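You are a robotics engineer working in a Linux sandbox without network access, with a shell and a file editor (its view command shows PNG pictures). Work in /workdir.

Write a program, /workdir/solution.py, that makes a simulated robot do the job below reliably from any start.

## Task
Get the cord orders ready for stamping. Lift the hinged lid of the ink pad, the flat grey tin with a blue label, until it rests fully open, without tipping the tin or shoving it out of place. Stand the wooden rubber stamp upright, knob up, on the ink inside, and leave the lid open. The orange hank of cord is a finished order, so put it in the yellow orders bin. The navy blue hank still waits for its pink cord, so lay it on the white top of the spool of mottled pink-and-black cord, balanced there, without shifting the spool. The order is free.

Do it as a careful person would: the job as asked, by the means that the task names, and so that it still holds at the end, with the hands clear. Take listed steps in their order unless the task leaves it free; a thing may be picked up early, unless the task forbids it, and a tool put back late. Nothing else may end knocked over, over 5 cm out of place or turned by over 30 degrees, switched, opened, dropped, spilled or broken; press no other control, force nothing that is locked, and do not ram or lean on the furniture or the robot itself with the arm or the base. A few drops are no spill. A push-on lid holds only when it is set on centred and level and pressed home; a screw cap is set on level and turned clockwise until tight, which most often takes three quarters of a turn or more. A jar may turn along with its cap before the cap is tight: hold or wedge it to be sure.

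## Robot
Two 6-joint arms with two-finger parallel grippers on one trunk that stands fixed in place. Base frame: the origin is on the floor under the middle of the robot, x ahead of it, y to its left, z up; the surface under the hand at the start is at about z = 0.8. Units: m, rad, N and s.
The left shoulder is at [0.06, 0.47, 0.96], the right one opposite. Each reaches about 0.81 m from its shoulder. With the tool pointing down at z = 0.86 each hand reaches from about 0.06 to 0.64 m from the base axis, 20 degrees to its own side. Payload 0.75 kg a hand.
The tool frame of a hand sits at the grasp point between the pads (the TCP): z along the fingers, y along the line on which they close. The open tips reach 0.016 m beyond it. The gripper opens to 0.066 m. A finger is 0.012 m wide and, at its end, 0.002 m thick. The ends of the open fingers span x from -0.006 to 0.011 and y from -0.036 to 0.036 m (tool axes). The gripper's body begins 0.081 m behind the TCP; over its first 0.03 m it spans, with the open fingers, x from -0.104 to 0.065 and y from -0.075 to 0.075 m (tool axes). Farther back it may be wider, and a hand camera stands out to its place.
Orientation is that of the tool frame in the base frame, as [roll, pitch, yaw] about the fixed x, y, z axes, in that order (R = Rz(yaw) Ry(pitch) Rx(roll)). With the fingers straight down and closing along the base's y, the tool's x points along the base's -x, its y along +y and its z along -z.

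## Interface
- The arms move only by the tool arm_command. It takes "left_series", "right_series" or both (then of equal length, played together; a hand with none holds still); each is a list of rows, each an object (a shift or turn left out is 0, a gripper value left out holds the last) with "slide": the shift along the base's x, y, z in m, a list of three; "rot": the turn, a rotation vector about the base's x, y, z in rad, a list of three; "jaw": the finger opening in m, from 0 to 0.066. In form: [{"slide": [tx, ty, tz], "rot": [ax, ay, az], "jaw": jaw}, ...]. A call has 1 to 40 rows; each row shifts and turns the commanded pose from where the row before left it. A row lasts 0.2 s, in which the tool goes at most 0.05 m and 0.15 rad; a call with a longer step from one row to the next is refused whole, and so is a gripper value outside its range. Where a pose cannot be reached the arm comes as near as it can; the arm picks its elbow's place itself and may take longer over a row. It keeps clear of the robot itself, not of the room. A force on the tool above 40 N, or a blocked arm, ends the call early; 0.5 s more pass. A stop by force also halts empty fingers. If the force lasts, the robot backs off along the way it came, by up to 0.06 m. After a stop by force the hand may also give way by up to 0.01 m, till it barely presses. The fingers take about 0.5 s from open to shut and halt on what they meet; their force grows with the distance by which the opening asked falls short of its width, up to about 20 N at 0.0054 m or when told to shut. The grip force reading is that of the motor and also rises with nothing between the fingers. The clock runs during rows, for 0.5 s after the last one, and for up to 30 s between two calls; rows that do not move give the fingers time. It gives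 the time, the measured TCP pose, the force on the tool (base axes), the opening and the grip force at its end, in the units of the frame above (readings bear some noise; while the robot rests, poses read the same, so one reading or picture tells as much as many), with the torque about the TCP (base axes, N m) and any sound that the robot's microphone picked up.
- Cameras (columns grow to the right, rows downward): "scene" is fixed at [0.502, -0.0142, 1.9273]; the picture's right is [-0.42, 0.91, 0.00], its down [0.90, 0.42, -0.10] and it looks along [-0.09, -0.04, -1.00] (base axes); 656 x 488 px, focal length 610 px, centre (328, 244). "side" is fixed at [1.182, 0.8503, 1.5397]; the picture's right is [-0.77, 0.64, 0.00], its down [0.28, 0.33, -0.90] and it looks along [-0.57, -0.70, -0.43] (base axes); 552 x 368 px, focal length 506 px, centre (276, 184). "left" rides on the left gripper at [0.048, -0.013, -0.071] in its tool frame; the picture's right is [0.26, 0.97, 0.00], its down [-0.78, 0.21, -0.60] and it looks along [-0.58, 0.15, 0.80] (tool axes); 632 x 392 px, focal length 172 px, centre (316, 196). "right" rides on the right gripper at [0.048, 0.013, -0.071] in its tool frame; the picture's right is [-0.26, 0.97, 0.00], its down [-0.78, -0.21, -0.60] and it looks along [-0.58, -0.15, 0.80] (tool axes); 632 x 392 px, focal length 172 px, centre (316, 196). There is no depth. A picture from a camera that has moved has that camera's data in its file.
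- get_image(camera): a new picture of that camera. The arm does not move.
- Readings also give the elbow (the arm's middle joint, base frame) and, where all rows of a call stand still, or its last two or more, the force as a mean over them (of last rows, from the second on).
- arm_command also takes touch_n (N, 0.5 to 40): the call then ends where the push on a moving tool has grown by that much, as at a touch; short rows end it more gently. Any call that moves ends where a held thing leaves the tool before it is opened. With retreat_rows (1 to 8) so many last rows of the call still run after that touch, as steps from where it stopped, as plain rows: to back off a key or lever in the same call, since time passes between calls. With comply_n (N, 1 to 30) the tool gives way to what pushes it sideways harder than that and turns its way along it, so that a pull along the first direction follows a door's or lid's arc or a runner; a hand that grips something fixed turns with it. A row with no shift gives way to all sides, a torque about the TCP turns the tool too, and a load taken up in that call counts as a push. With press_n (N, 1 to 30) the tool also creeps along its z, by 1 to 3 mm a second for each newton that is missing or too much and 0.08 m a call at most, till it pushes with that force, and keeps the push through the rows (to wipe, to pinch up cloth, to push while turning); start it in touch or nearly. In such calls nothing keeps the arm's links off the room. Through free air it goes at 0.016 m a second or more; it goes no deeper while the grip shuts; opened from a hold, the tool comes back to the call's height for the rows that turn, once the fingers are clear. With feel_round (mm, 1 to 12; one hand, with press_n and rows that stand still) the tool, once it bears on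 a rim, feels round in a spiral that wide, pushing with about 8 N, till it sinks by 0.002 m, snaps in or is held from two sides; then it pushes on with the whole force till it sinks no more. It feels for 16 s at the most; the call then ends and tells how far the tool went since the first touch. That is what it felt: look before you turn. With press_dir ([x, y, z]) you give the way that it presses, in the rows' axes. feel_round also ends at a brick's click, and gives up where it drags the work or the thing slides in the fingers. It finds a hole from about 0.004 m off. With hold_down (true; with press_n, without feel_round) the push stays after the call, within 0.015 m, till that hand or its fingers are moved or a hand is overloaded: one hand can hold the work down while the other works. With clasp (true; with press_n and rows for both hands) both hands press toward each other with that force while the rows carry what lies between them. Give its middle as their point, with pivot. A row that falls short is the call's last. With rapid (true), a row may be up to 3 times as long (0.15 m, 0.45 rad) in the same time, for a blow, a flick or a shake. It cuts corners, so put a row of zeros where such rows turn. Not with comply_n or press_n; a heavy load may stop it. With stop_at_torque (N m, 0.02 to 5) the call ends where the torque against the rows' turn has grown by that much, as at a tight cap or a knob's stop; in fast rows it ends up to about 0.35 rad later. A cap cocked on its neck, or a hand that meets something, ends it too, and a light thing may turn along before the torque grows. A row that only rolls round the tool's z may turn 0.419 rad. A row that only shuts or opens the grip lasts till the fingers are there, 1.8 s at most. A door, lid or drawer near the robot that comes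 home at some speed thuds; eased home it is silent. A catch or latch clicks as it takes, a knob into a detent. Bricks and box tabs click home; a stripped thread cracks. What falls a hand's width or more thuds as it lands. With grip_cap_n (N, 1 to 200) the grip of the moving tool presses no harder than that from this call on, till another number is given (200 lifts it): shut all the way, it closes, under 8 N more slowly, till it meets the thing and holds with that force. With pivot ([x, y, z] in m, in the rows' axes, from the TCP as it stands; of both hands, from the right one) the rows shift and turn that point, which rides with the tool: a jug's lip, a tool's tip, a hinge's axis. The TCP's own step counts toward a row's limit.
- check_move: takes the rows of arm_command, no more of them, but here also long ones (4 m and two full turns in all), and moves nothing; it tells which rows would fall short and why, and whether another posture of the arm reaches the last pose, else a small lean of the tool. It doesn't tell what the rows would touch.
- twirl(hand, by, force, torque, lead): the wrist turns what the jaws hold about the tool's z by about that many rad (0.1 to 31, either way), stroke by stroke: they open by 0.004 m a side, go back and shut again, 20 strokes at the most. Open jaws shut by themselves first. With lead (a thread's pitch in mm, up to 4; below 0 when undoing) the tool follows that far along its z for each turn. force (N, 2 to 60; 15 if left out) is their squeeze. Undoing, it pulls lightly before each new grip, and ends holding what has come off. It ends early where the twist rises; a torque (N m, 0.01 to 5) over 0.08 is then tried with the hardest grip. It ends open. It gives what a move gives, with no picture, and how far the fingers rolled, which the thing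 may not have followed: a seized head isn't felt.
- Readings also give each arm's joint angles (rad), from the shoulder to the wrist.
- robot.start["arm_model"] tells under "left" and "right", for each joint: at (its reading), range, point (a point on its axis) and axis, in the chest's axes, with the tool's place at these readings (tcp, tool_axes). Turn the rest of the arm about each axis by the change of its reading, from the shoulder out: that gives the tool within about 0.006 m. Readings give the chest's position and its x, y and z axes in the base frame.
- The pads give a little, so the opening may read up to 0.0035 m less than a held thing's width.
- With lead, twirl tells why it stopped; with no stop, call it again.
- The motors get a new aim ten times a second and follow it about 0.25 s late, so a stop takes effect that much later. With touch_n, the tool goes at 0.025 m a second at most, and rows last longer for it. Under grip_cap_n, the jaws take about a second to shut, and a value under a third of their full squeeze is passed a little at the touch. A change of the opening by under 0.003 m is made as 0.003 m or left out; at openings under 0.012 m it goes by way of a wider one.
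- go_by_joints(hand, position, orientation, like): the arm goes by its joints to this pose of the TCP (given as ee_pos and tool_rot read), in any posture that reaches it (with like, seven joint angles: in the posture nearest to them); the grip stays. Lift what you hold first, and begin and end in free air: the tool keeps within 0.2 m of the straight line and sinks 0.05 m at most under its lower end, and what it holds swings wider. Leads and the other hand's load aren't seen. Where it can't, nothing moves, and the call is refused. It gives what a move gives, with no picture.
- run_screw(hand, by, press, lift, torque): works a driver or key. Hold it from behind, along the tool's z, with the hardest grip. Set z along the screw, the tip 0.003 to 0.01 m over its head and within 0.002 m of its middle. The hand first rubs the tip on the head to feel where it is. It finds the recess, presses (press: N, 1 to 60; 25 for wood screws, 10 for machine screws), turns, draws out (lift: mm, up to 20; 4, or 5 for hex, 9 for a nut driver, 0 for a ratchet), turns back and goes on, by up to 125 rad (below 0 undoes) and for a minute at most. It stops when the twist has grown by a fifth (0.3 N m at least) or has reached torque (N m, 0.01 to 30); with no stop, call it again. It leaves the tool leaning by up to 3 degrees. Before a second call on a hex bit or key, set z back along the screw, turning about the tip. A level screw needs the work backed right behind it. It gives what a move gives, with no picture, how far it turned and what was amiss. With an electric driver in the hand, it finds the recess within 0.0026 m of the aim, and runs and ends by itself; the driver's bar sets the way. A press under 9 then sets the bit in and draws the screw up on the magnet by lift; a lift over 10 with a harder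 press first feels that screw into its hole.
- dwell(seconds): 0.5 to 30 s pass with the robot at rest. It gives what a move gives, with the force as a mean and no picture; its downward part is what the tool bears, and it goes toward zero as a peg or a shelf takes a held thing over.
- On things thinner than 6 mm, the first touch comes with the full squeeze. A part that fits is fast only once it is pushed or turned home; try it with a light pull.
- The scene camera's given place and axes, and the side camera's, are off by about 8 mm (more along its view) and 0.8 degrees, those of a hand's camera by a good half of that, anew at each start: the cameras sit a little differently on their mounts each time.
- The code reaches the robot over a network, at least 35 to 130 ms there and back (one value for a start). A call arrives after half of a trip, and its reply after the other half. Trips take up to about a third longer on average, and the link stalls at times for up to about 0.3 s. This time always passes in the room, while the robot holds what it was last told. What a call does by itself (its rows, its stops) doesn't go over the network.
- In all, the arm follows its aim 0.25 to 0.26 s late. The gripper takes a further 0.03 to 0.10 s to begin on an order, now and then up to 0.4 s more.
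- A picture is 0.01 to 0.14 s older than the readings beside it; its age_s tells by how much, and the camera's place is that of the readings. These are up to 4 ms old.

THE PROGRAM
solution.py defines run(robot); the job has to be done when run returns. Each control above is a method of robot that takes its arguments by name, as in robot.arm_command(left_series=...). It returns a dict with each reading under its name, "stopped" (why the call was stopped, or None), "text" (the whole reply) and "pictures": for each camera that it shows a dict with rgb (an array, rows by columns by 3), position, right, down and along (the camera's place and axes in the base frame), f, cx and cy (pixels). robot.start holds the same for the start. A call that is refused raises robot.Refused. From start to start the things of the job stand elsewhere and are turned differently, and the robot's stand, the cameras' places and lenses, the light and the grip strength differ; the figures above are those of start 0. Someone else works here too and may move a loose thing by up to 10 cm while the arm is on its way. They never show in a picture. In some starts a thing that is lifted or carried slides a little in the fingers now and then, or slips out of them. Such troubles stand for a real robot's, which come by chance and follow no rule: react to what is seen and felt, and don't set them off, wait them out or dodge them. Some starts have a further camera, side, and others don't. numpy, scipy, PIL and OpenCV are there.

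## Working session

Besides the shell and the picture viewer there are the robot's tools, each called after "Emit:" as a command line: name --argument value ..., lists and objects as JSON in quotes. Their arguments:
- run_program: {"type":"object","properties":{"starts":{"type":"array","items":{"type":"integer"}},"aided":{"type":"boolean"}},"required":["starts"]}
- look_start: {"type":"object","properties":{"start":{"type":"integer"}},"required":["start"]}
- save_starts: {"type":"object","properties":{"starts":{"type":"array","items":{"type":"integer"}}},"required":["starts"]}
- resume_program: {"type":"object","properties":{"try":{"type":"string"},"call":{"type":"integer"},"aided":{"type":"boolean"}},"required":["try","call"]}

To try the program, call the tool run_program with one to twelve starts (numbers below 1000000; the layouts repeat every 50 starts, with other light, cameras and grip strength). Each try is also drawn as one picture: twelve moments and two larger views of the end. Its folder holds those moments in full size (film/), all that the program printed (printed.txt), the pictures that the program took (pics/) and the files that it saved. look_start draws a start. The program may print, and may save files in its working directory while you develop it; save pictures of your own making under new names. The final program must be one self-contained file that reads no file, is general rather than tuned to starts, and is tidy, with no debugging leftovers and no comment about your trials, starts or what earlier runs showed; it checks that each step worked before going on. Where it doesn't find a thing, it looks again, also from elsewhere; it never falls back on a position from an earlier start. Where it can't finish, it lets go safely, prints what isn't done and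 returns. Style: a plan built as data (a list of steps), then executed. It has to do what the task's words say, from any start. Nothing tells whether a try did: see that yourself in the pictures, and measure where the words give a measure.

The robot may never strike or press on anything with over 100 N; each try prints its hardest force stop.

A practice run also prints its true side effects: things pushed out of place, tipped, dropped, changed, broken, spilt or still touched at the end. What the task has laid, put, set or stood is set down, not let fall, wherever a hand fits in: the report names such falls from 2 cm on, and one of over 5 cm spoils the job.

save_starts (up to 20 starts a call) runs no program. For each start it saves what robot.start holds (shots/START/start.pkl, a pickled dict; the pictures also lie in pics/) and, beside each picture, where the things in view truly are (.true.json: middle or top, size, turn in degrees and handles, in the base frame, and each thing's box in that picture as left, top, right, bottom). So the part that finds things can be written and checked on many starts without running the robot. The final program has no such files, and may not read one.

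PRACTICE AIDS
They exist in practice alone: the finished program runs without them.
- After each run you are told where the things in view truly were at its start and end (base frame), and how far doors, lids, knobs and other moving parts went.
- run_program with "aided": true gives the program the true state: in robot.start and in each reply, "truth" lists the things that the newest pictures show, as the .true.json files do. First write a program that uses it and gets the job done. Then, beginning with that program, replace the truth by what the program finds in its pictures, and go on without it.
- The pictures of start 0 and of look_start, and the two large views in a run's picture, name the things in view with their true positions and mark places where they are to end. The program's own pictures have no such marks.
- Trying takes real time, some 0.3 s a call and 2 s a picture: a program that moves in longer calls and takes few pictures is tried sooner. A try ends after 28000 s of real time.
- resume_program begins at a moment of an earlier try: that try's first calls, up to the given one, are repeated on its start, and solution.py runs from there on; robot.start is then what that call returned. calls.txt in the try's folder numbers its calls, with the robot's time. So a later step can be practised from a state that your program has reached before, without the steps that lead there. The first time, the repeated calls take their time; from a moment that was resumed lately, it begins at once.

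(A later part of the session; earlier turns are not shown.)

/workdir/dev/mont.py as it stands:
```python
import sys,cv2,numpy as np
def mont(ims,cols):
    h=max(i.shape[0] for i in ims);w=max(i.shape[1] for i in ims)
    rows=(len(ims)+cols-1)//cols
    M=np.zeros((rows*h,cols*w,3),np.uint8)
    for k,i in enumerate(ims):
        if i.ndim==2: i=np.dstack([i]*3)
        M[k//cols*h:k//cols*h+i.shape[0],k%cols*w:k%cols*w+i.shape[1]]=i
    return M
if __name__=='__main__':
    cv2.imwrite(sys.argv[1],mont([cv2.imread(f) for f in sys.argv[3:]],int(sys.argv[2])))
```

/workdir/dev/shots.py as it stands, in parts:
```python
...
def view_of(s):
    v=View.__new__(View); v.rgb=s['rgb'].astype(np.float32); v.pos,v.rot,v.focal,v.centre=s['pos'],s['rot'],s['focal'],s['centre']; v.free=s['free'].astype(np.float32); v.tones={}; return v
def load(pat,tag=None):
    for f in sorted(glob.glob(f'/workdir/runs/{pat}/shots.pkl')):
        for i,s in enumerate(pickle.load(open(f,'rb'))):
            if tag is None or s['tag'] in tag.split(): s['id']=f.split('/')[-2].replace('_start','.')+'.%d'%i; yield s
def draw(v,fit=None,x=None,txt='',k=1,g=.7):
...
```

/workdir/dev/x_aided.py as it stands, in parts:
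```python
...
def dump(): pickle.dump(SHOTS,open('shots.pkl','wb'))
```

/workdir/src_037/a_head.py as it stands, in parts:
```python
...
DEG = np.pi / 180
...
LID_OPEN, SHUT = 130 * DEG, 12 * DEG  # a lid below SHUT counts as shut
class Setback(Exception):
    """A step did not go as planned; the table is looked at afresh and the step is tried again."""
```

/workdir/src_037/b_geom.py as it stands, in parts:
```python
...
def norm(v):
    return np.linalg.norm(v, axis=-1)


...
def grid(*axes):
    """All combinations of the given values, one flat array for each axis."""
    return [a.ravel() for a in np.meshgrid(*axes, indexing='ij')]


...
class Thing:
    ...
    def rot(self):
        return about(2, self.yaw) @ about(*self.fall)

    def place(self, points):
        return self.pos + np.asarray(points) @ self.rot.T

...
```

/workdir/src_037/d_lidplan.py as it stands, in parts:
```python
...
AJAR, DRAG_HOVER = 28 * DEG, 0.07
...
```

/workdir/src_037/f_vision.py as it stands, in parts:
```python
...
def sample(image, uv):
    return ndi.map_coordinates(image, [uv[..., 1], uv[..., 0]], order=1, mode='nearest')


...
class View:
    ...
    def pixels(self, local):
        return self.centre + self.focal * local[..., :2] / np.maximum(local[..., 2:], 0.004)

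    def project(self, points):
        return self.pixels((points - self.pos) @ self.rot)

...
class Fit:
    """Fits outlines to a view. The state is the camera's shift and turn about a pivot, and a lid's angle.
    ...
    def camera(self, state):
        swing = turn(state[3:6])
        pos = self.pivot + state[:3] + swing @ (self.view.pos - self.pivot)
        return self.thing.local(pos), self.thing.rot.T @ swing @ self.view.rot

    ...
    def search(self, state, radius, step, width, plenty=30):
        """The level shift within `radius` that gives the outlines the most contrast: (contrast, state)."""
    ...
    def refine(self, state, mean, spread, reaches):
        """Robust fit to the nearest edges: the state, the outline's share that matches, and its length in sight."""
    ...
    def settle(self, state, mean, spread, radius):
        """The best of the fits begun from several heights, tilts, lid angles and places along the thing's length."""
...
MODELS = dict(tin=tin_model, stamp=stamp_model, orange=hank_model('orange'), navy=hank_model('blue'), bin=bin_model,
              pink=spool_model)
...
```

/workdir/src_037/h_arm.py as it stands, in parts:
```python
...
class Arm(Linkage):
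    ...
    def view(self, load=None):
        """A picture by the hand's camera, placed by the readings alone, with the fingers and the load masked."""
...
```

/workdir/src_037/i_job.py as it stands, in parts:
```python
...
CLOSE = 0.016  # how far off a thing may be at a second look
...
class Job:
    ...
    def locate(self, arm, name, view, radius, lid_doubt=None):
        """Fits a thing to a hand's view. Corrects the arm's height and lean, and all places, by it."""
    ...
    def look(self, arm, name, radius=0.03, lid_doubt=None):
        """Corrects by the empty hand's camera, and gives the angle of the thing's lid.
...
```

```bash
cd /workdir && cat dev/v_look.py; cat dev/T.py; echo; cat dev/v_swing.py | head -40
```

```text
exec(open('/workdir/dev/shots.py').read())
ims=[]
for id_ in sys.argv[1:]:
    r,st,i=id_.split('.'); s=list(load(f'{r}_start{st}'))[int(i)]
    v=view_of(s); th=Thing(**s['thing']); name=s['tag']; r=s['radius']
    fit=Fit(v,MODELS.get(name,spool_model),th,s['tool'][0])
    spread=np.array([.6*r,.6*r,.007,.045,.045,.06,.04 if th.lid else .005])
    x,q,n=fit.refine(fit.search(np.r_[0,0,s['rise'],s['twist'],th.lid],r,0.003,5)[1],np.r_[np.zeros(6),th.lid],spread,(16,12,8,5,3,2,2))
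    ims.append(draw(v,fit,x,id_+' q%.2f'%q))
while len(ims)%2: ims.append(ims[0]*0)
cv2.imwrite('/tmp/v.png',np.vstack([np.hstack(ims[i:i+2]) for i in range(0,len(ims),2)]))
import pickle,json,glob,os,numpy as np
NAMES={'ink pad':'tin',"ink pad's lid":'lid','rubber stamp':'stamp','orange hank of cord':'orange','navy blue hank of cord':'navy','order bin':'bin','pink camouflage cord spool':'pink','white cord spool':'white'}
def truths(s):
    T={}
    for f in sorted(glob.glob(f'/workdir/shots/{s}/pics/*.true.json')):
        for t in json.load(open(f))['things']: T[NAMES.get(t['name'],t['name'])]=t
    return T
def start(s): return pickle.load(open(f'/workdir/shots/{s}/start.pkl','rb'))
if __name__=='__main__':
    for s in range(35):
        T=truths(s); d=start(s)
        f=lambda k:'%s(%d,%d,%d)'%(k[0:2],T[k]['centre'][0]*1e3,T[k]['centre'][1]*1e3,T[k].get('yaw',0)) if k in T else k+'?'
        print(s,*[f(k) for k in('tin','stamp','orange','navy','bin','pink','white')],np.round(np.array(d['arm_model']['left']['point'][1])+d['chest position'],3),[k for k in T if k not in NAMES.values()])

exec(open('/workdir/dev/shots.py').read())
ims=[]
for st in sys.argv[1:]:
    S=list(load(st,'swing'))[:5]
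    for s in S[:4]:
        v=view_of(s); ims.append(draw(v,txt=s['id'])[:300,100:520])
    for s in S:
        th=Thing(**s['thing']); pos,rot=s['tool']; r=th.rot.T@turn(s['twist'])@rot
        print(s['id'],'angle %.0f'%(s['angle']/DEG),'tool z',r[:,2],'tool y',r[:,1],'pos',th.local(pos+s['rise']*UP)*1e3)
cv2.imwrite('/tmp/v.png',cv2.resize(np.vstack([np.hstack(ims[i:i+4]) for i in range(0,len(ims),4)]),None,fx=.9,fy=.9,interpolation=cv2.INTER_AREA))
```

```bash
cd /workdir && export OMP_NUM_THREADS=1 OPENBLAS_NUM_THREADS=1; cat dev/shots.py; python3 dev/v_look.py 038.39.18 038.39.19 038.39.20 038.39.26 038.42.17 038.42.24
```

```text
import sys,glob,pickle,time; sys.path.insert(0,'/workdir/dev'); import T
from mont import mont
exec(''.join(open(f).read() for f in sorted(glob.glob('/workdir/src/[a-z]_*.py'))))
np.set_printoptions(precision=3,suppress=True,linewidth=170)
TN={'ink pad':('tin','tin'),'rubber stamp':('stamp','stamp'),'orange hank of cord':('orange','hank'),'navy blue hank of cord':('navy','hank'),'order bin':('bin','bin'),'pink camouflage cord spool':('pink','spool'),'white cord spool':('white','spool')}
def things_of(TRUE):
    W={}
    for n,(k,kind) in TN.items():
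        if n in TRUE:
            t=TRUE[n]; W[k]=Thing(kind,np.array(t['centre'][:2]+[t['foot_top_z'][0] if kind in('hank','stamp') else .8]),np.radians(t['yaw']+(90 if k=='bin' else 0)))
    if "ink pad's lid" in TRUE and 'tin' in W: W['tin'].lid=max(TRUE["ink pad's lid"]['now'],0)*DEG
    return W
def view_of(s):
    v=View.__new__(View); v.rgb=s['rgb'].astype(np.float32); v.pos,v.rot,v.focal,v.centre=s['pos'],s['rot'],s['focal'],s['centre']; v.free=s['free'].astype(np.float32); v.tones={}; return v
def load(pat,tag=None):
    for f in sorted(glob.glob(f'/workdir/runs/{pat}/shots.pkl')):
        for i,s in enumerate(pickle.load(open(f,'rb'))):
            if tag is None or s['tag'] in tag.split(): s['id']=f.split('/')[-2].replace('_start','.')+'.%d'%i; yield s
def draw(v,fit=None,x=None,txt='',k=1,g=.7):
    im=(255*(v.rgb[...,::-1]/255)**g).astype(np.uint8); im=cv2.resize(im,None,fx=k,fy=k,interpolation=cv2.INTER_CUBIC)
    if fit is not None:
        eye,ax=fit.camera(x)
        for (_,P,_,n),col in zip(fit.samples(x),((0,0,255),(0,255,0),(255,0,255))):
            for u in v.pixels((P-eye)@ax):
                if 0<=u[0]<v.free.shape[1] and 0<=u[1]<v.free.shape[0]: cv2.circle(im,tuple(np.round((u+.5)*k-.5).astype(int)),1,col if v.free[int(u[1]),int(u[0])] else (0,255,255),-1)
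    cv2.putText(im,txt,(3,14),0,.45,(0,200,0)); return im
```

View /tmp/v.png

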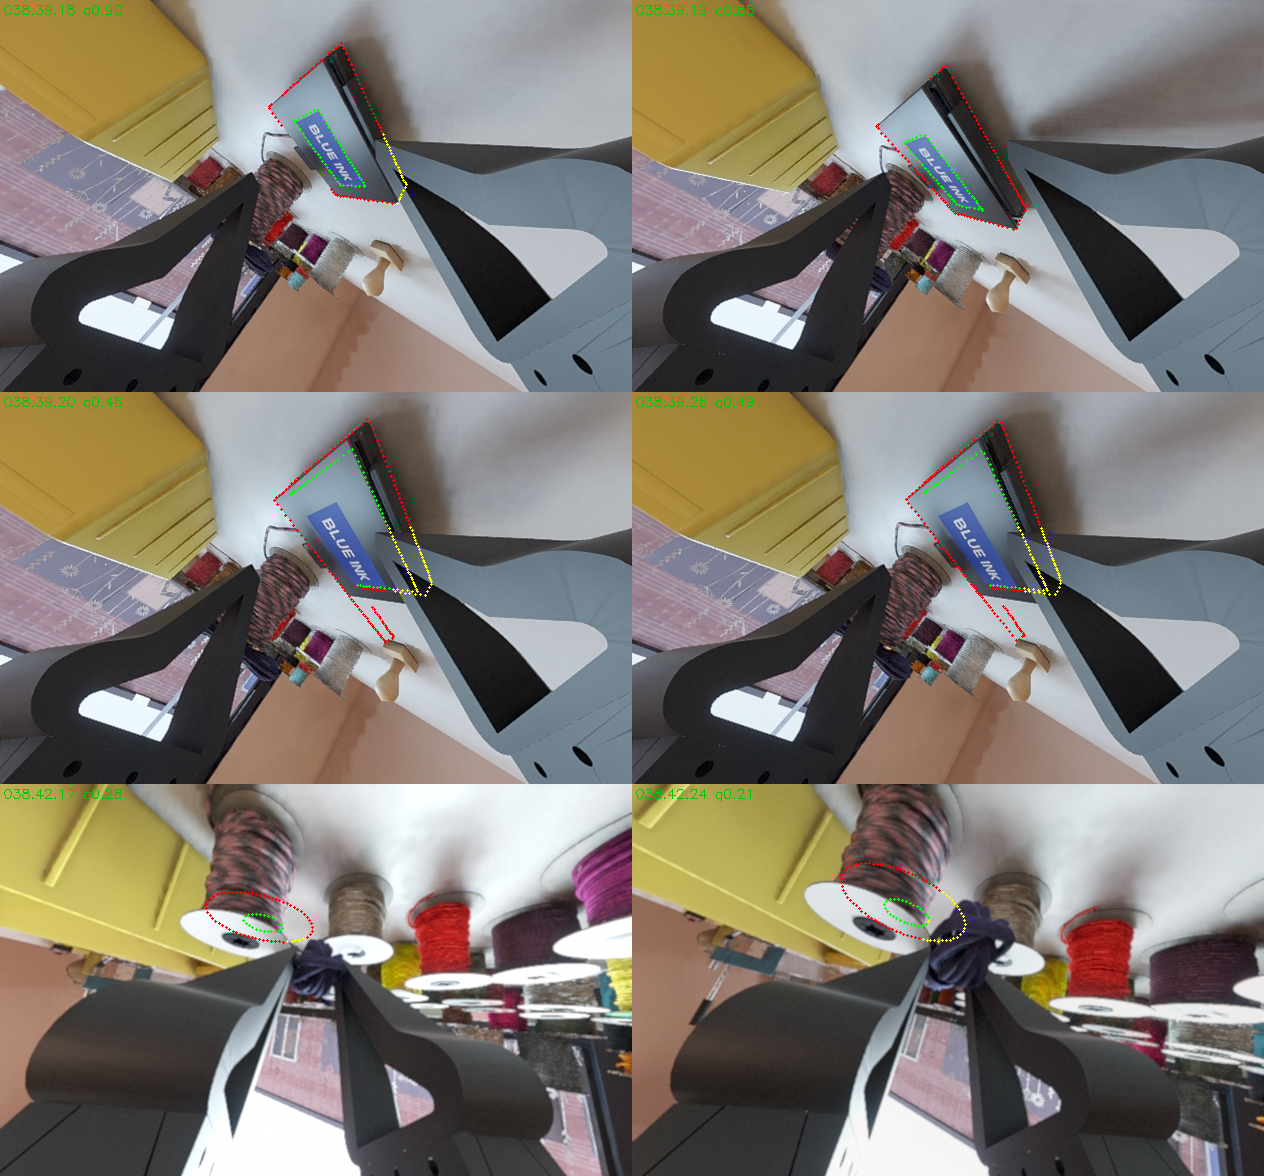

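```bash
cd /workdir && export OMP_NUM_THREADS=1 OPENBLAS_NUM_THREADS=1; nproc; ls runs/*/shots.pkl | wc -l; ls runs/*/plays.pkl | wc -l; du -sh runs; cat > dev/t_stop.py <<'E'
import pickle,glob,numpy as np
R=[]
for f in sorted(glob.glob('/workdir/runs/*/plays.pkl')):
    for p in pickle.load(open(f,'rb')):
        if 'press_n' in p['opts']: continue
        P=np.vstack([p['q0'],p['path']]); b=P[:,2]-0.1974; reach=np.sqrt(.3059**2+.09+2*.3059*.3*np.cos(b)).max()
        bad=p['stopped'] and 'touch_n' not in p['opts']
        r1=np.sqrt(.3059**2+.09+2*.3059*.3*np.cos(p['q1'][2]-0.1974))
        R.append((reach,bad,r1,np.linalg.norm(p['F'])))
        if bad: print(f.split('/')[-2],p['hand'],'reach %.3f at stop %.3f'%(reach,r1),np.round(p['q1'],2),p['F'])
R=np.array(R)
for lo,hi in zip([0,.5,.55,.56,.57,.575,.581,.587,.5925],[.5,.55,.56,.57,.575,.581,.587,.5925,.7]):
    m=(R[:,0]>lo)&(R[:,0]<=hi); k=(R[:,2]>lo)&(R[:,2]<=hi)
    print(lo,hi,m.sum(),int(R[m,1].sum()),'F at end',np.round(np.percentile(R[k,3],[50,90,99,100]),1) if k.any() else '')
E
python3 dev/t_stop.py
```

```text
1
102
82
5.1G	runs
020_start26 left reach 0.591 at stop 0.590 [0.74 0.96 0.66 0.08 0.6  0.34] [-13.5, 11.9, -1.3]
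033_start221 left reach 0.315 at stop 0.313 [ 1.24  0.32  2.25 -1.14  0.78  2.29] [0.0, -0.4, 1.4]
038_start40 right reach 0.598 at stop 0.596 [ 0.73  0.88  0.55 -0.11  1.6  -2.48] [-14.1, -13.1, -1.9]
038_start40 right reach 0.596 at stop 0.595 [ 0.73  0.87  0.57 -0.11  1.59 -2.47] [14.3, 12.5, 7.0]
038_start42 left reach 0.597 at stop 0.594 [ 0.66  0.81  0.59  0.18  0.94 -0.52] [-27.1, 22.0, -10.9]
0 0.5 3275 1 F at end [10.8 17.4 21.2 34. ]
0.5 0.55 1948 0 F at end [16.7 24.8 28.4 32.8]
0.55 0.56 518 0 F at end [16.6 27.9 31.2 32.1]
0.56 0.57 452 0 F at end [18.1 29.9 33.7 34.8]
0.57 0.575 231 0 F at end [19.1 30.  34.  35.5]
0.575 0.581 268 0 F at end [23.2 31.8 35.9 38.4]
0.581 0.587 197 0 F at end [21.9 33.1 36.  37.8]
0.587 0.5925 125 1 F at end [21.7 33.7 37.3 38.2]
0.5925 0.7 86 3 F at end [16.  34.7 38.9 39.9]
```

```bash
cd /workdir && export OMP_NUM_THREADS=1 OPENBLAS_NUM_THREADS=1; cat > dev/t_flip.py <<'E'
exec(open('/workdir/dev/shots.py').read())
out=[]
t0=time.time()
for f in sorted(glob.glob('/workdir/runs/*/shots.pkl')):
    S=pickle.load(open(f,'rb')); n=0
    for i,s in enumerate(S):
        if s['tag']=='tin' and 'thing' in s and s['thing']['lid']==0 and not s.get('held'):
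            s['id']=f.split('/')[-2].replace('_start','.')+'.%d'%i; s['nth']=n; n+=1
            if n<=3: out.append(s)
pickle.dump(out,open('/tmp/tins.pkl','wb')); print(len(out),time.time()-t0)
E
python3 dev/t_flip.py
cat > dev/t_wide.py <<'E'
exec(open('/workdir/dev/shots.py').read())
out=[s for s in load('*','pink')]
pickle.dump(out,open('/tmp/pinks.pkl','wb')); print(len(out))
for s in out:
    v=view_of(s); th=Thing(**s['thing']); res=[]
    for r in (0.025,0.05):
        t0=time.time()
        fit=Fit(v,spool_model,th,s['tool'][0]); spread=np.array([.6*r,.6*r,.007,.045,.045,.06,.005])
        x,q,n=fit.settle(np.r_[0,0,s['rise'],s['twist'],0],np.zeros(7),spread,r); res.append((x,q,n,time.time()-t0))
    a,b=res
    if a[1]<.7 or b[1]<.7 or norm(a[0][:3]-b[0][:3])>.004: print(s['id'],*['%s %s q%.2f t%.1f |'%(np.round(x[:3]*1e3),np.round(x[3:6]/DEG),q,t) for x,q,n,t in res])
E
python3 dev/t_wide.py
```

```text
264 5.536310195922852
78Traceback (most recent call last):
  File "/workdir/dev/t_wide.py", line 5, in <module>
    v=view_of(s); th=Thing(**s['thing']); res=[]
                             ~^^^^^^^^^
KeyError: 'thing'
```

```bash
cd /workdir && export OMP_NUM_THREADS=1 OPENBLAS_NUM_THREADS=1; sed -i "s/out=\[s for s in load('\*','pink')\]/out=[s for s in load('*','pink') if 'thing' in s]/" dev/t_wide.py; python3 dev/t_wide.py
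```

```text
72
038.42.17 [21.  6.  6.] [0. 1. 3.] q0.22 t0.2 | [-69. -49.   2.] [ 1.  2. -2.] q0.92 t0.3 |
038.42.24 [-1. -1.  7.] [-1. -1. -1.] q0.22 t0.2 | [-54. -50.  -6.] [-1.  1. -1.] q1.00 t0.4 |
038.42.31 [26.  2.  8.] [1. 1. 4.] q0.28 t0.2 | [-11. -60.   4.] [ 5. -2.  0.] q0.20 t0.4 |
038.42.38 [27. -9.  2.] [ 1. -3.  2.] q0.19 t0.2 | [12. 24. -5.] [2. 3. 0.] q0.88 t0.3 |
038.42.45 [ 4. 15.  8.] [-3.  7.  0.] q0.29 t0.2 | [ 6. 24. -3.] [ 3.  4. -1.] q0.86 t0.3 |
038.42.52 [ 2. 12.  8.] [-3.  6.  0.] q0.28 t0.2 | [ 4. 22. -5.] [ 3.  5. -0.] q0.89 t0.5 |
```

```bash
cd /workdir && export OMP_NUM_THREADS=1 OPENBLAS_NUM_THREADS=1; cat > dev/t_flip2.py <<'E'
exec(open('/workdir/dev/shots.py').read())
S=pickle.load(open('/tmp/tins.pkl','rb')); R=[]
for s in S:
    v=view_of(s); th=Thing(**s['thing']); r=s['radius']; res=[]
    spread=np.array([.6*r,.6*r,.007,.045,.045,.06,.005])
    fit=Fit(v,tin_model,th,s['tool'][0])
    x,q,n=fit.settle(np.r_[0,0,s['rise'],s['twist'],0],np.zeros(7),spread,r)
    fit2=Fit(v,tin_model,replace(th,yaw=th.yaw+np.pi),s['tool'][0])
    x2,q2,n2=fit2.refine(x,np.zeros(7),spread,(8,5,3,2,2))
    c,c2=fit.search(x,0,1,1.5)[0],fit2.search(x2,0,1,1.5)[0]
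    R.append(dict(id=s['id'],nth=s['nth'],x=x,x2=x2,q=q,q2=q2,c=c,c2=c2))
pickle.dump(R,open('/tmp/flip.pkl','wb'))
for k in range(3):
    d=np.array([[r['q']-r['q2'],r['c']-r['c2']] for r in R if r['nth']==k]); print(k,len(d),np.percentile(d,[0,5,25,50,75,100],axis=0).T)
for r in R:
    if r['q']-r['q2']<.03 or r['c']-r['c2']<.02: print(r['id'],r['nth'],'q %.2f %.2f c %.2f %.2f'%(r['q'],r['q2'],r['c'],r['c2']))
E
python3 dev/t_flip2.py
```

```text
0 88 [[-0.032  0.004  0.074  0.137  0.206  0.344]
 [-0.049  0.022  0.07   0.088  0.141  0.24 ]]
1 88 [[-0.062  0.011  0.102  0.135  0.182  0.4  ]
 [-0.02   0.027  0.069  0.094  0.12   0.246]]
2 88 [[-0.017  0.048  0.096  0.143  0.196  0.296]
 [-0.008  0.008  0.058  0.084  0.125  0.267]]
012.10.17 2 q 0.89 0.74 c 0.70 0.70
012.11.15 0 q 0.82 0.82 c 0.71 0.75
012.11.16 1 q 0.72 0.70 c 0.69 0.61
012.11.17 2 q 0.74 0.67 c 0.62 0.63
012.13.17 0 q 0.71 0.75 c 0.79 0.75
012.7.16 1 q 0.19 0.17 c 0.18 0.13
013.16.3 0 q 0.81 0.74 c 0.65 0.64
014.10.5 2 q 0.91 0.79 c 0.72 0.72
014.15.4 1 q 0.07 0.10 c 0.02 0.03
014.16.3 0 q 0.81 0.74 c 0.65 0.63
014.16.4 1 q 0.09 0.15 c 0.04 0.06
014.18.5 2 q 0.76 0.75 c 0.70 0.64
016.10.5 2 q 0.89 0.81 c 0.74 0.72
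017.22.52 0 q 0.78 0.77 c 0.83 0.75
018.12.7 1 q 0.81 0.78 c 0.74 0.72
020.23.22 1 q 0.79 0.83 c 0.87 0.74
028.100.18 1 q 0.10 0.09 c 0.05 0.06
028.110.20 2 q 0.82 0.76 c 0.59 0.58
028.113.19 2 q 0.69 0.71 c 0.73 0.65
032.211.17 0 q 0.84 0.84 c 0.75 0.77
032.211.18 1 q 0.74 0.73 c 0.73 0.66
032.211.19 2 q 0.75 0.69 c 0.64 0.64
032.218.19 2 q 0.78 0.75 c 0.71 0.63
033.221.27 1 q 0.88 0.86 c 0.85 0.79
034.232.21 2 q 0.83 0.83 c 0.78 0.72
035.234.18 1 q 0.84 0.83 c 0.81 0.73
038.39.17 0 q 0.88 0.90 c 0.59 0.64
038.42.55 0 q 0.84 0.84 c 0.87 0.81
```

```bash
cd /workdir && export OMP_NUM_THREADS=1 OPENBLAS_NUM_THREADS=1; cat > dev/v_flip.py <<'E'
exec(open('/workdir/dev/shots.py').read())
S={s['id']:s for s in pickle.load(open('/tmp/tins.pkl','rb'))}; R={r['id']:r for r in pickle.load(open('/tmp/flip.pkl','rb'))}
rows=[]
for i in sys.argv[1:]:
    s,r=S[i],R[i]; v=view_of(s); th=Thing(**s['thing']); print(i,'yaw',th.yaw/DEG,'true',s['true'].get('ink pad',{}).get('yaw'),'q %.2f %.2f c %.2f %.2f'%(r['q'],r['q2'],r['c'],r['c2']))
    row=[]
    for t,x in ((None,None),(th,r['x']),(replace(th,yaw=th.yaw+np.pi),r['x2'])):
        fit=Fit(v,tin_model,t or th,s['tool'][0]); eye,ax=fit.camera(r['x'] if t is None else x); u=v.pixels((np.array([0,0,.02])-eye)@ax)
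        im=draw(v,fit if t else None,x,k=2); im=np.pad(im,((300,300),(300,300),(0,0))); a,b=(2*u+300).astype(int); row.append(im[b-200:b+200,a-200:a+200])
    rows.append(np.hstack(row))
cv2.imwrite('/tmp/v.png',np.vstack(rows))
E
python3 dev/v_flip.py 038.39.17 038.39.18 038.39.19
```

```text
038.39.17 yaw 264.75819295549417 true 85.0 q 0.88 0.90 c 0.59 0.64
038.39.18 yaw 264.75819295549417 true 85.0 q 0.85 0.75 c 0.66 0.56
038.39.19 yaw 264.75819295549417 true 85.0 q 0.86 0.79 c 0.56 0.52
```

View /tmp/v.png

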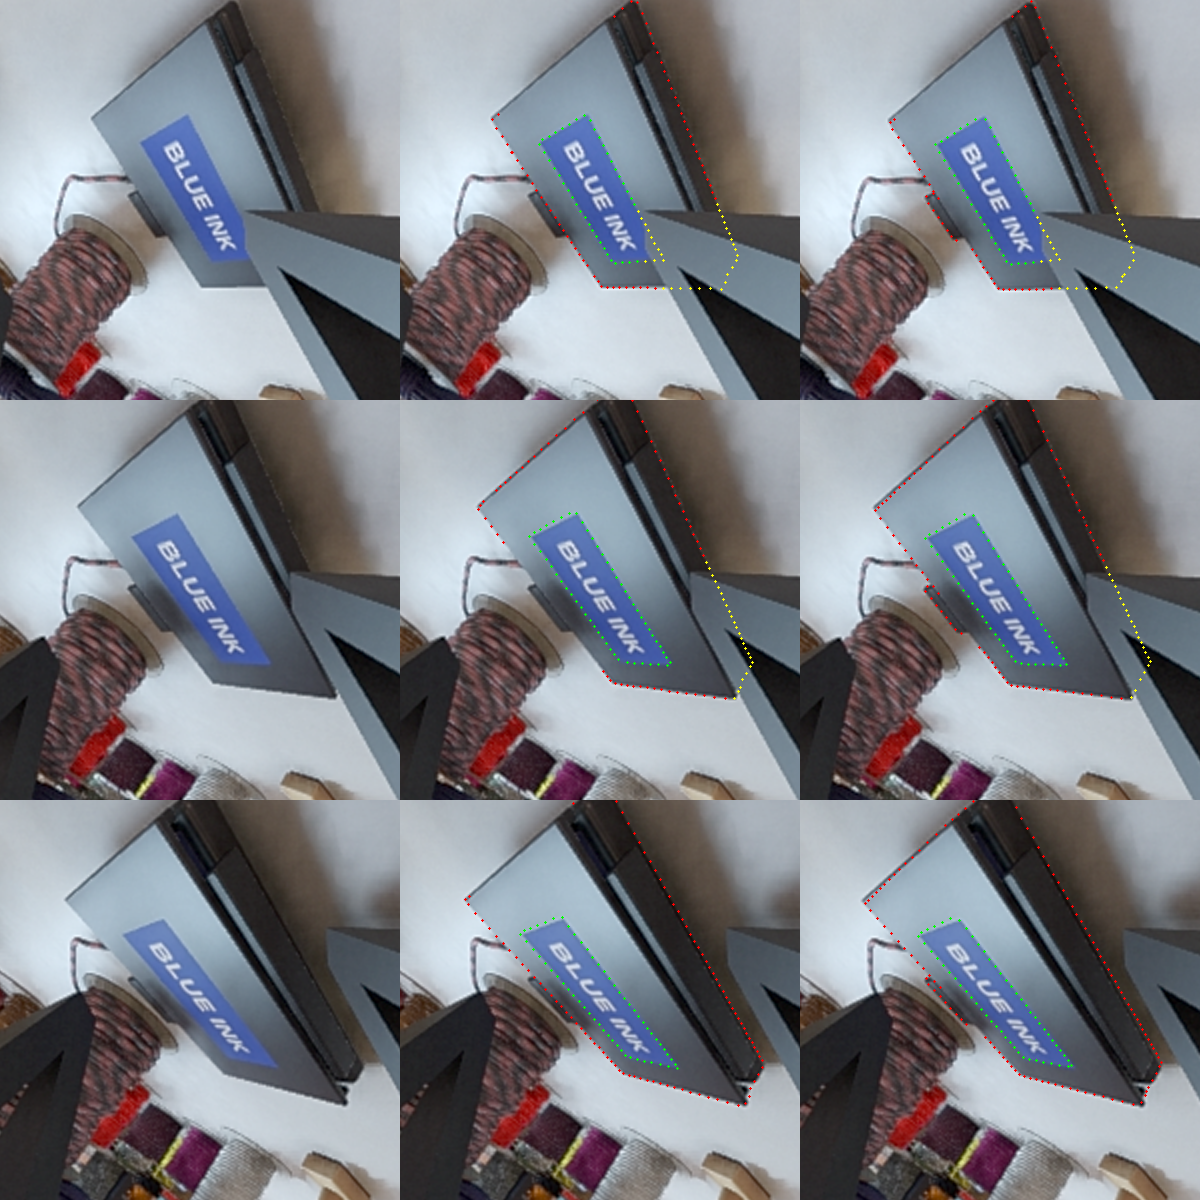

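```bash
cd /workdir && export OMP_NUM_THREADS=1 OPENBLAS_NUM_THREADS=1; cat > dev/t_label.py <<'E'
exec(open('/workdir/dev/shots.py').read())
S={s['id']:s for s in pickle.load(open('/tmp/tins.pkl','rb'))}; R=pickle.load(open('/tmp/flip.pkl','rb'))
L=[]
for r in R:
    if r['q']<.45: continue
    s=S[r['id']]; v=view_of(s); th=Thing(**s['thing']); fit=Fit(v,tin_model,th,s['tool'][0]); eye,ax=fit.camera(r['x'])
    y,x=np.meshgrid(np.arange(0.016,-0.0191,-.0005),np.arange(-.04,.0401,.0005),indexing='ij')
    uv=v.pixels((np.stack([x,y,0*x+.0212],-1)-eye)@ax)
    im=np.stack([sample(v.rgb[...,c],uv) for c in range(3)],-1); fr=sample(v.free,uv)
    ty=s['true'].get('ink pad',{}).get('yaw')
    L.append(dict(id=r['id'],nth=r['nth'],im=im,free=fr,wrong=None if ty is None else np.cos(th.yaw-ty*DEG)<0))
pickle.dump(L,open('/tmp/labels.pkl','wb'))
print(len(L),[l['id'] for l in L if l['wrong']])
F=[l for l in L if l['nth']==0]
t=[(l['im']*(.5+.5*l['free'][...,None]))[...,::-1] for l in F][:88]
while len(t)%8: t.append(t[0]*0)
A=np.vstack([np.hstack(t[i:i+8]) for i in range(0,len(t),8)])
m=np.median([l['im'][...,0]/l['im'][...,2].mean() for l in L if not l['wrong'] and l['free'].mean()>.95],0)
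M=cv2.resize((m-m.min())/np.ptp(m)*255,None,fx=4,fy=4); M=np.pad(M,((0,0),(0,A.shape[1]-M.shape[1])))
cv2.imwrite('/tmp/v.png',np.vstack([A,np.dstack([M]*3)]).astype(np.uint8))
E
python3 dev/t_label.py
```

```text
260 ['038.39.17', '038.39.18', '038.39.19']
```

View /tmp/v.png

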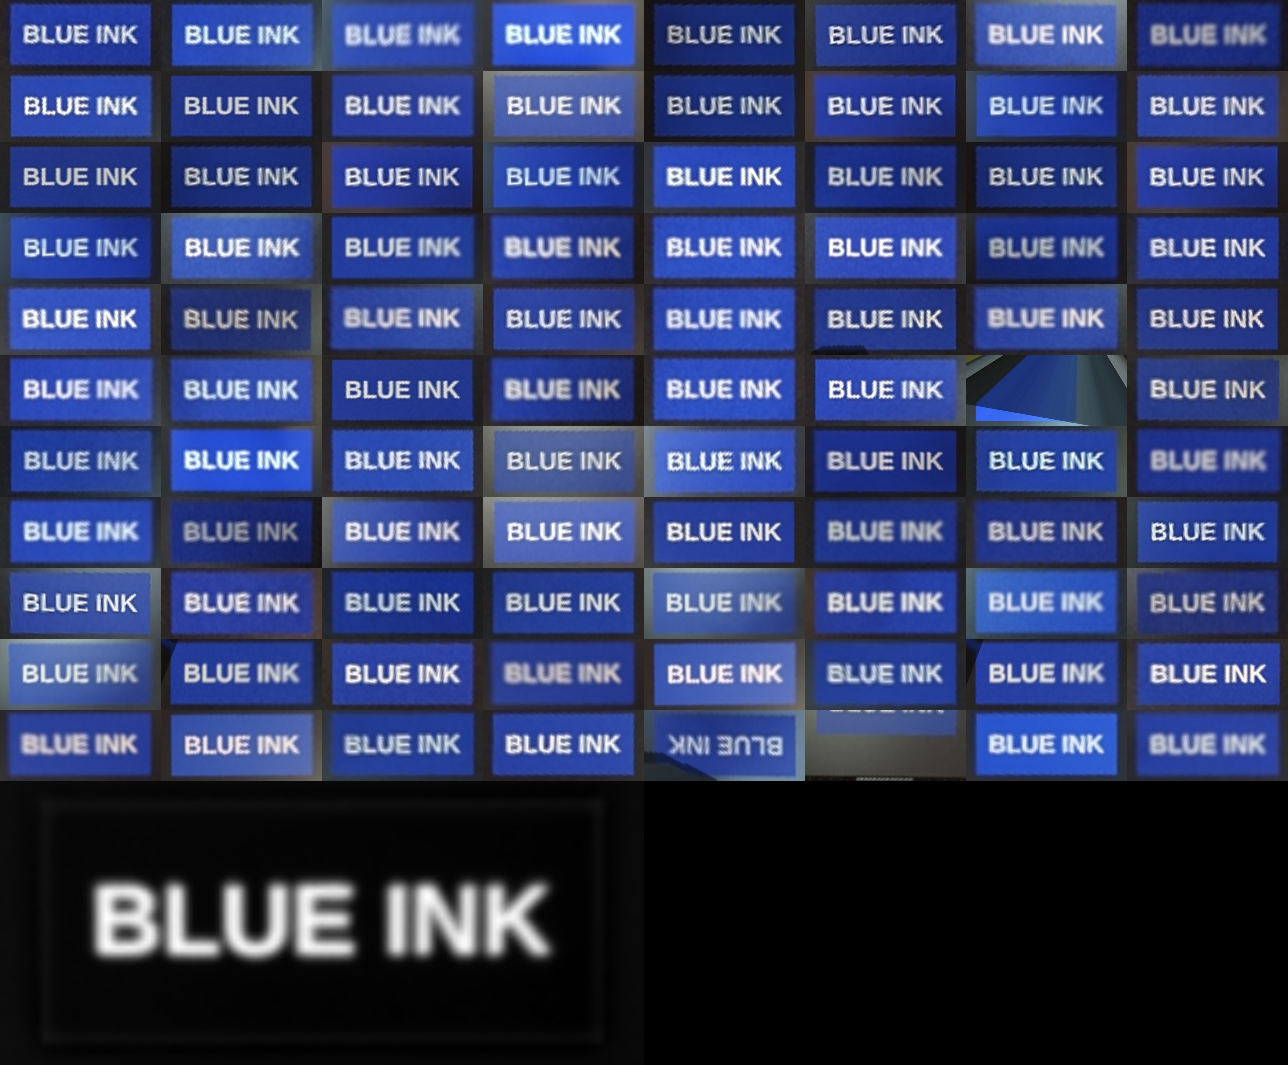

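```bash
cd /workdir && export OMP_NUM_THREADS=1 OPENBLAS_NUM_THREADS=1; python3 - <<'E'
import sys; sys.path.insert(0,'dev'); from ed import sub
sub('g','''def find_bin(view, like):''','''def faces_other_way(view, tin):
    """Whether the shut lid's label, BLUE INK, reads upside down: the gap between its words lies right of its middle."""
    def whiteness(x0, x1, y0, y1):
        x, y = grid(np.linspace(x0, x1, 12), np.linspace(y0, y1, 8))
        uv = view.project(tin.place(np.stack([x, y, np.full(len(x), 0.0212)], 1)))
        return sample(view.rgb[..., 0], uv).mean() if sample(view.free, uv).min() > 0.99 else np.nan

    left, right, above, below = (whiteness(*patch) for patch in (
        (-0.008, -0.005, -0.005, 0.003), (0.005, 0.008, -0.005, 0.003),
        (-0.008, 0.008, 0.006, 0.01), (-0.008, 0.008, -0.012, -0.008)))
    lettering = right - max(above, below)
    return lettering > 8 and right - left > 0.4 * lettering


def find_bin(view, like):''')
E
cat > dev/t_label2.py <<'E'
exec(open('/workdir/dev/shots.py').read())
S={s['id']:s for s in pickle.load(open('/tmp/tins.pkl','rb'))}; R=pickle.load(open('/tmp/flip.pkl','rb'))
cnt={}
for r in R:
    if r['q']<.45: continue
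    s=S[r['id']]; th=Thing(**s['thing']); res=[]
    for t,x in ((th,r['x']),(replace(th,yaw=th.yaw+np.pi),r['x2'])):
        v=view_of(s); eye,ax=Fit(v,tin_model,t,s['tool'][0]).camera(x); v.pos,v.rot=t.place(eye),t.rot@ax
        res.append(bool(faces_other_way(v,t)))
    cnt.setdefault((r['nth'],*res),[]).append(r['id'])
for k in sorted(cnt): print(k,len(cnt[k]),cnt[k] if len(cnt[k])<15 else '')
E
python3 dev/t_label2.py
cat > dev/t_ajar.py <<'E'
exec(open('/workdir/dev/shots.py').read())
D=[]
for s in load('*','tin'):
    if 'thing' not in s or abs(s['thing']['lid']-AJAR)>1e-6: continue
    v=view_of(s); th=Thing(**s['thing']); r=s['radius']; res=[]
    for d in (.08,.3):
        fit=Fit(v,tin_model,th,s['tool'][0]); spread=np.array([.6*r,.6*r,.007,.045,.045,.06,d])
        res.append(fit.settle(np.r_[0,0,s['rise'],s['twist'],th.lid],np.r_[np.zeros(6),th.lid],spread,r))
    a,b=res; true=s['true'].get("ink pad's lid",{}).get('now'); D.append((a[1],b[1],norm(a[0][:3]-b[0][:3])))
    if a[1]<.6 or b[1]<.6 or norm(a[0][:3]-b[0][:3])>.002 or abs(a[0][6]-b[0][6])>3*DEG: print(s['id'],true,*['%s %s q%.2f |'%(np.round(x[:3]*1e3),np.round(x[3:]/DEG),q) for x,q,n in res])
print(len(D),np.percentile(D,[0,10,50,90,100],axis=0).T)
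E
python3 dev/t_ajar.py
```

```text
(0, False, False) 1 ['020.27.19']
(0, False, True) 86 
(0, True, False) 1 ['038.39.17']
(1, False, False) 1 ['020.27.20']
(1, False, True) 82 
(1, True, False) 1 ['038.39.18']
(2, False, False) 4 ['014.19.5', '017.23.23', '018.23.3', '020.23.23']
(2, False, True) 83 
(2, True, False) 1 ['038.39.19']
020.22.20 None [ -6. -12. -16.] [-7.  2. -6. 16.] q0.33 | [ -9. -30. -10.] [-3.  2. -6.  8.] q0.38 |
028.108.22 None [  3.  -1. -16.] [ 2. -2. -5. 23.] q0.77 | [  0.  -0. -12.] [ 4. -6. -4. 26.] q0.87 |
038.39.20 -0.0 [-4.  0.  2.] [-0. -1. -2. 30.] q0.48 | [-3. -1. -2.] [ 1. -3. -2. -1.] q0.79 |
038.39.26 -0.0 [-4. -1.  2.] [-0. -1. -1. 29.] q0.46 | [-3. -2. -3.] [ 1. -2. -1. -1.] q0.80 |
038.39.32 -0.0 [-4. -3.  4.] [ 0.  1. -0. 17.] q0.47 | [-2. -3. -2.] [ 0. -2. -1. -1.] q0.80 |
038.39.38 -0.0 [-3. -0.  3.] [-0. -1. -1. 25.] q0.47 | [-2. -2. -2.] [ 1. -2. -1. -1.] q0.80 |
038.39.44 -0.0 [-5. -1.  2.] [ 0. -1. -2. 27.] q0.48 | [-3. -2. -2.] [ 1. -2. -2. -1.] q0.79 |
038.39.50 -0.0 [-3. -1.  3.] [ 0. -1. -2. 26.] q0.47 | [-2. -2. -2.] [ 1. -2. -2. -1.] q0.79 |
038.39.56 -0.0 [-3. -0.  3.] [-0. -0. -1. 27.] q0.36 | [-2. -1. -2.] [ 1. -2. -1. -1.] q0.78 |
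65 [[0.326 0.48  0.803 0.895 0.926]
 [0.382 0.737 0.804 0.895 0.926]
 [0.    0.    0.    0.005 0.019]]
```

```bash
cd /workdir && export OMP_NUM_THREADS=1 OPENBLAS_NUM_THREADS=1; cat > dev/t_retry.py <<'E'
exec(open('/workdir/dev/shots.py').read())
import os
if not os.path.exists('/tmp/weak.pkl'):
    W=[];n=0
    for s in load('0[23]*'):
        if 'thing' not in s or 'radius' not in s: continue
        n+=1
        v=view_of(s); th=Thing(**s['thing']); r=s['radius']; d=.08 if th.lid else .005
        fit=Fit(v,MODELS.get(s['tag'],spool_model),th,s['tool'][0]); spread=np.array([.6*r,.6*r,.007,.045,.045,.06,d])
        a=fit.settle(np.r_[0,0,s['rise'],s['twist'],th.lid],np.r_[np.zeros(6),th.lid],spread,r)
        if a[1]<.62: s['a']=a; W.append(s)
    pickle.dump(W,open('/tmp/weak.pkl','wb')); print(n,len(W))
W=pickle.load(open('/tmp/weak.pkl','rb'))
f=lambda x,q,n:'%s %s q%.2f |'%(np.round(x[:3]*1e3).astype(int),np.round(x[3:]/DEG).astype(int),q)
for s in W:
    v=view_of(s); th=Thing(**s['thing']); r=s['radius']; d=.08 if th.lid else .005; m=np.r_[np.zeros(6),th.lid]
    fit=Fit(v,MODELS.get(s['tag'],spool_model),th,s['tool'][0]); spread=np.array([.6*r,.6*r,.007,.045,.045,.06,d])
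    b=fit.settle(m,m,spread,r); c=fit.settle(m,m,spread,r*1.4)
    if max(b[1],c[1])>s['a'][1]+.07 or s['tag']=='pink': print(s['id'],s['tag'],r,f(*s['a']),f(*b),f(*c))
E
time python3 dev/t_retry.py
```

```text
851 82
020.26.13 navy 0.03 [-4  2 -6] [-1  1 -1  0] q0.56 | [-4  2 -6] [-1  1 -1  0] q0.56 | [-5  3 -6] [-1  0 -1  0] q0.68 |
020.27.29 tin 0.016 [-3 -1  2] [ 0 -2 -1 52] q0.60 | [-3 -1  2] [ 0 -2  0 52] q0.66 | [-3 -1  2] [-1 -1  0 52] q0.76 |
028.110.4 orange 0.016 [ 15 -15  -2] [-1  3 -4  0] q0.32 | [ 14 -15  -2] [-1  2 -5  0] q0.32 | [-30 -30  -6] [ 1 -2 -6  0] q0.51 |
028.114.4 orange 0.016 [-38   9   7] [-2  4 -1  0] q0.46 | [-23  19  -1] [-5  3  3  0] q0.24 | [-36  12  -3] [ 2  2 -3  0] q0.66 |
028.114.7 bin 0.015 [-15 -14  -1] [2 4 0 0] q0.28 | [ 33 -10   0] [-4  1 -1  0] q0.68 | [33 -9  0] [-4  1 -1  0] q0.68 |
028.7.7 bin 0.015 [ 0 -4  1] [-1  0  0  0] q0.00 | [  0 -11   2] [-1  0 -2  0] q0.03 | [ 0 25  3] [3 0 3 0] q0.84 |
033.220.45 tin 0.025 [-7  4 21] [  0   0  -4 131] q0.41 | [ 1 -2 -3] [ -4   2  -5 136] q0.62 | [ 0 -3 -3] [ -3   1  -5 136] q0.59 |
033.224.40 stamp 0.03 [ 36 -50 -17] [-1  3  8  0] q0.48 | [ 36 -50 -17] [-1  3  8  0] q0.48 | [ 33 -30 -14] [-2  2 10  0] q0.58 |
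038.42.17 pink 0.025 [21  6  6] [0 1 3 0] q0.22 | [ 9 17 -5] [2 4 3 0] q0.82 | [ 9 17 -5] [2 4 3 0] q0.82 |
038.42.24 pink 0.025 [-1 -1  7] [-1 -1 -1  0] q0.22 | [ 7 18 -5] [2 4 1 0] q0.85 | [ 7 18 -5] [2 4 1 0] q0.85 |
038.42.31 pink 0.025 [26  2  8] [1 1 4 0] q0.28 | [11 26 -5] [2 3 1 0] q0.84 | [11 26 -5] [2 3 1 0] q0.84 |
038.42.38 pink 0.025 [27 -9  2] [ 1 -3  2  0] q0.19 | [11 24 -6] [2 3 1 0] q0.88 | [11 24 -6] [2 3 1 0] q0.89 |
038.42.45 pink 0.025 [ 4 15  8] [-3  7  0  0] q0.29 | [ 5 23 -4] [ 3  4 -1  0] q0.87 | [ 6 23 -4] [ 3  4 -1  0] q0.87 |
038.42.52 pink 0.025 [ 2 12  8] [-3  6  0  0] q0.28 | [ 4 22 -5] [ 3  5 -1  0] q0.89 | [ 4 22 -5] [ 3  5 -1  0] q0.89 |
real	4m27.923s
user	4m23.636s
sys	0m1.059s
```

Emit:
save_starts --starts '[35,36,37,38,39,40,41,42,43,44]'

```text
shots/35: start.pkl, pics/000_scene.true.json, pics/000_right.true.json, pics/000_left.true.json, pics/000_side.true.json
shots/36: start.pkl, pics/000_scene.true.json, pics/000_right.true.json, pics/000_left.true.json, pics/000_side.true.json
shots/37: start.pkl, pics/000_scene.true.json, pics/000_right.true.json, pics/000_left.true.json, pics/000_side.true.json
shots/38: start.pkl, pics/000_scene.true.json, pics/000_right.true.json, pics/000_left.true.json, pics/000_side.true.json
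shots/39: start.pkl, pics/000_scene.true.json, pics/000_right.true.json, pics/000_left.true.json, pics/000_side.true.json
shots/40: start.pkl, pics/000_scene.true.json, pics/000_right.true.json, pics/000_left.true.json, pics/000_side.true.json
shots/41: start.pkl, pics/000_scene.true.json, pics/000_right.true.json, pics/000_left.true.json, pics/000_side.true.json
shots/42: start.pkl, pics/000_scene.true.json, pics/000_right.true.json, pics/000_left.true.json, pics/000_side.true.json
shots/43: start.pkl, pics/000_scene.true.json, pics/000_right.true.json, pics/000_left.true.json, pics/000_side.true.json
shots/44: start.pkl, pics/000_scene.true.json, pics/000_right.true.json, pics/000_left.true.json, pics/000_side.true.json
```

```bash
cd /workdir && export OMP_NUM_THREADS=1 OPENBLAS_NUM_THREADS=1; python3 - <<'E'
import sys; sys.path.insert(0,'dev'); from ed import sub
sub('i','''        state = np.r_[0, 0, arm.rise, arm.twist, thing.lid]
        lid_doubt''','''        as_read = np.r_[np.zeros(6), thing.lid]
        lid_doubt''')
sub('i','''        state, match, length = fit.settle(state, np.r_[np.zeros(6), thing.lid], spread, radius)
''','''        state, match, length = fit.settle(np.r_[0, 0, arm.rise, arm.twist, thing.lid], as_read, spread, radius)
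        if match < 0.6:  # the arm's last correction may not hold in this posture
            afresh = fit.settle(as_read, as_read, spread, radius)
            state, match, length = afresh if afresh[1] > 0.6 else (state, match, length)
''')
sub('i','''        state = self.locate(arm, name, arm.view(), radius, lid_doubt)
        moved''','''        view = arm.view()
        state = self.locate(arm, name, view, radius, lid_doubt)
        view.pos, view.rot = arm.camera()
        if name == 'tin' and state[6] < SHUT and faces_other_way(view, self.things[name]):
            self.headings[name] = self.things[name].yaw + np.pi
            raise Setback('the tin faces the other way')
        moved''')
sub('i',"if self.look(arm, 'tin', CLOSE) < AJAR / 2:","if self.look(arm, 'tin', CLOSE, lid_doubt=0.3) < AJAR / 2:")
E
cat dev/t_plan.py
```

```text
exec(open('/workdir/dev/shots.py').read())
from multiprocessing import Pool
def world(s):
    t=T.truths(s); W={}
    for k,kind in(('tin','tin'),('stamp','stamp'),('orange','hank'),('navy','hank'),('bin','bin'),('pink','spool'),('white','spool')):
        if k in t: W[k]=Thing(kind,np.array(t[k]['centre'][:2]+[.8]),np.radians(t[k]['yaw']+(270 if k=='bin' else 0)))
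    return W
def one(s):
    W=world(s); A=[Linkage(T.start(s),h) for h in HANDS]; o=[]; t0=time.time()
    for name,goal in(('orange',IN_BIN),('navy',ON_SPOOL),('stamp',ON_INK)):
        if name=='stamp':
            c,a,w=plan_lid(A,W); o.append('lid %s%.1f'%(a.hand[0],c)+(' P%d(%.1f)'%(round(w.lift/DEG),w.cost) if isinstance(w,Pinch) else '')); W['tin'].lid=LID_OPEN
        c=min((plan_carry(a,W,name,goal) for a in A),key=lambda c:c.cost); o.append('%s%.1f'%(c.arm.hand[0],c.cost) if c.arm else 'INF')
        if not c.arm or c.grasp.cost>8: r=plan_relay(A,W,name,goal,W); o[-1]+='(relay %.1f)'%r.cost
        if name=='orange': W.pop(name)
        if name=='navy': W[name]=Thing('hank',W['pink'].pos+[0,0,.118],-.7)
    return '%d: '%s+' '.join(o)+' %ds'%(time.time()-t0)
if __name__=='__main__': print(*Pool(2).map(one,list(map(int,sys.argv[1:])) or range(35)),sep='\n')
```

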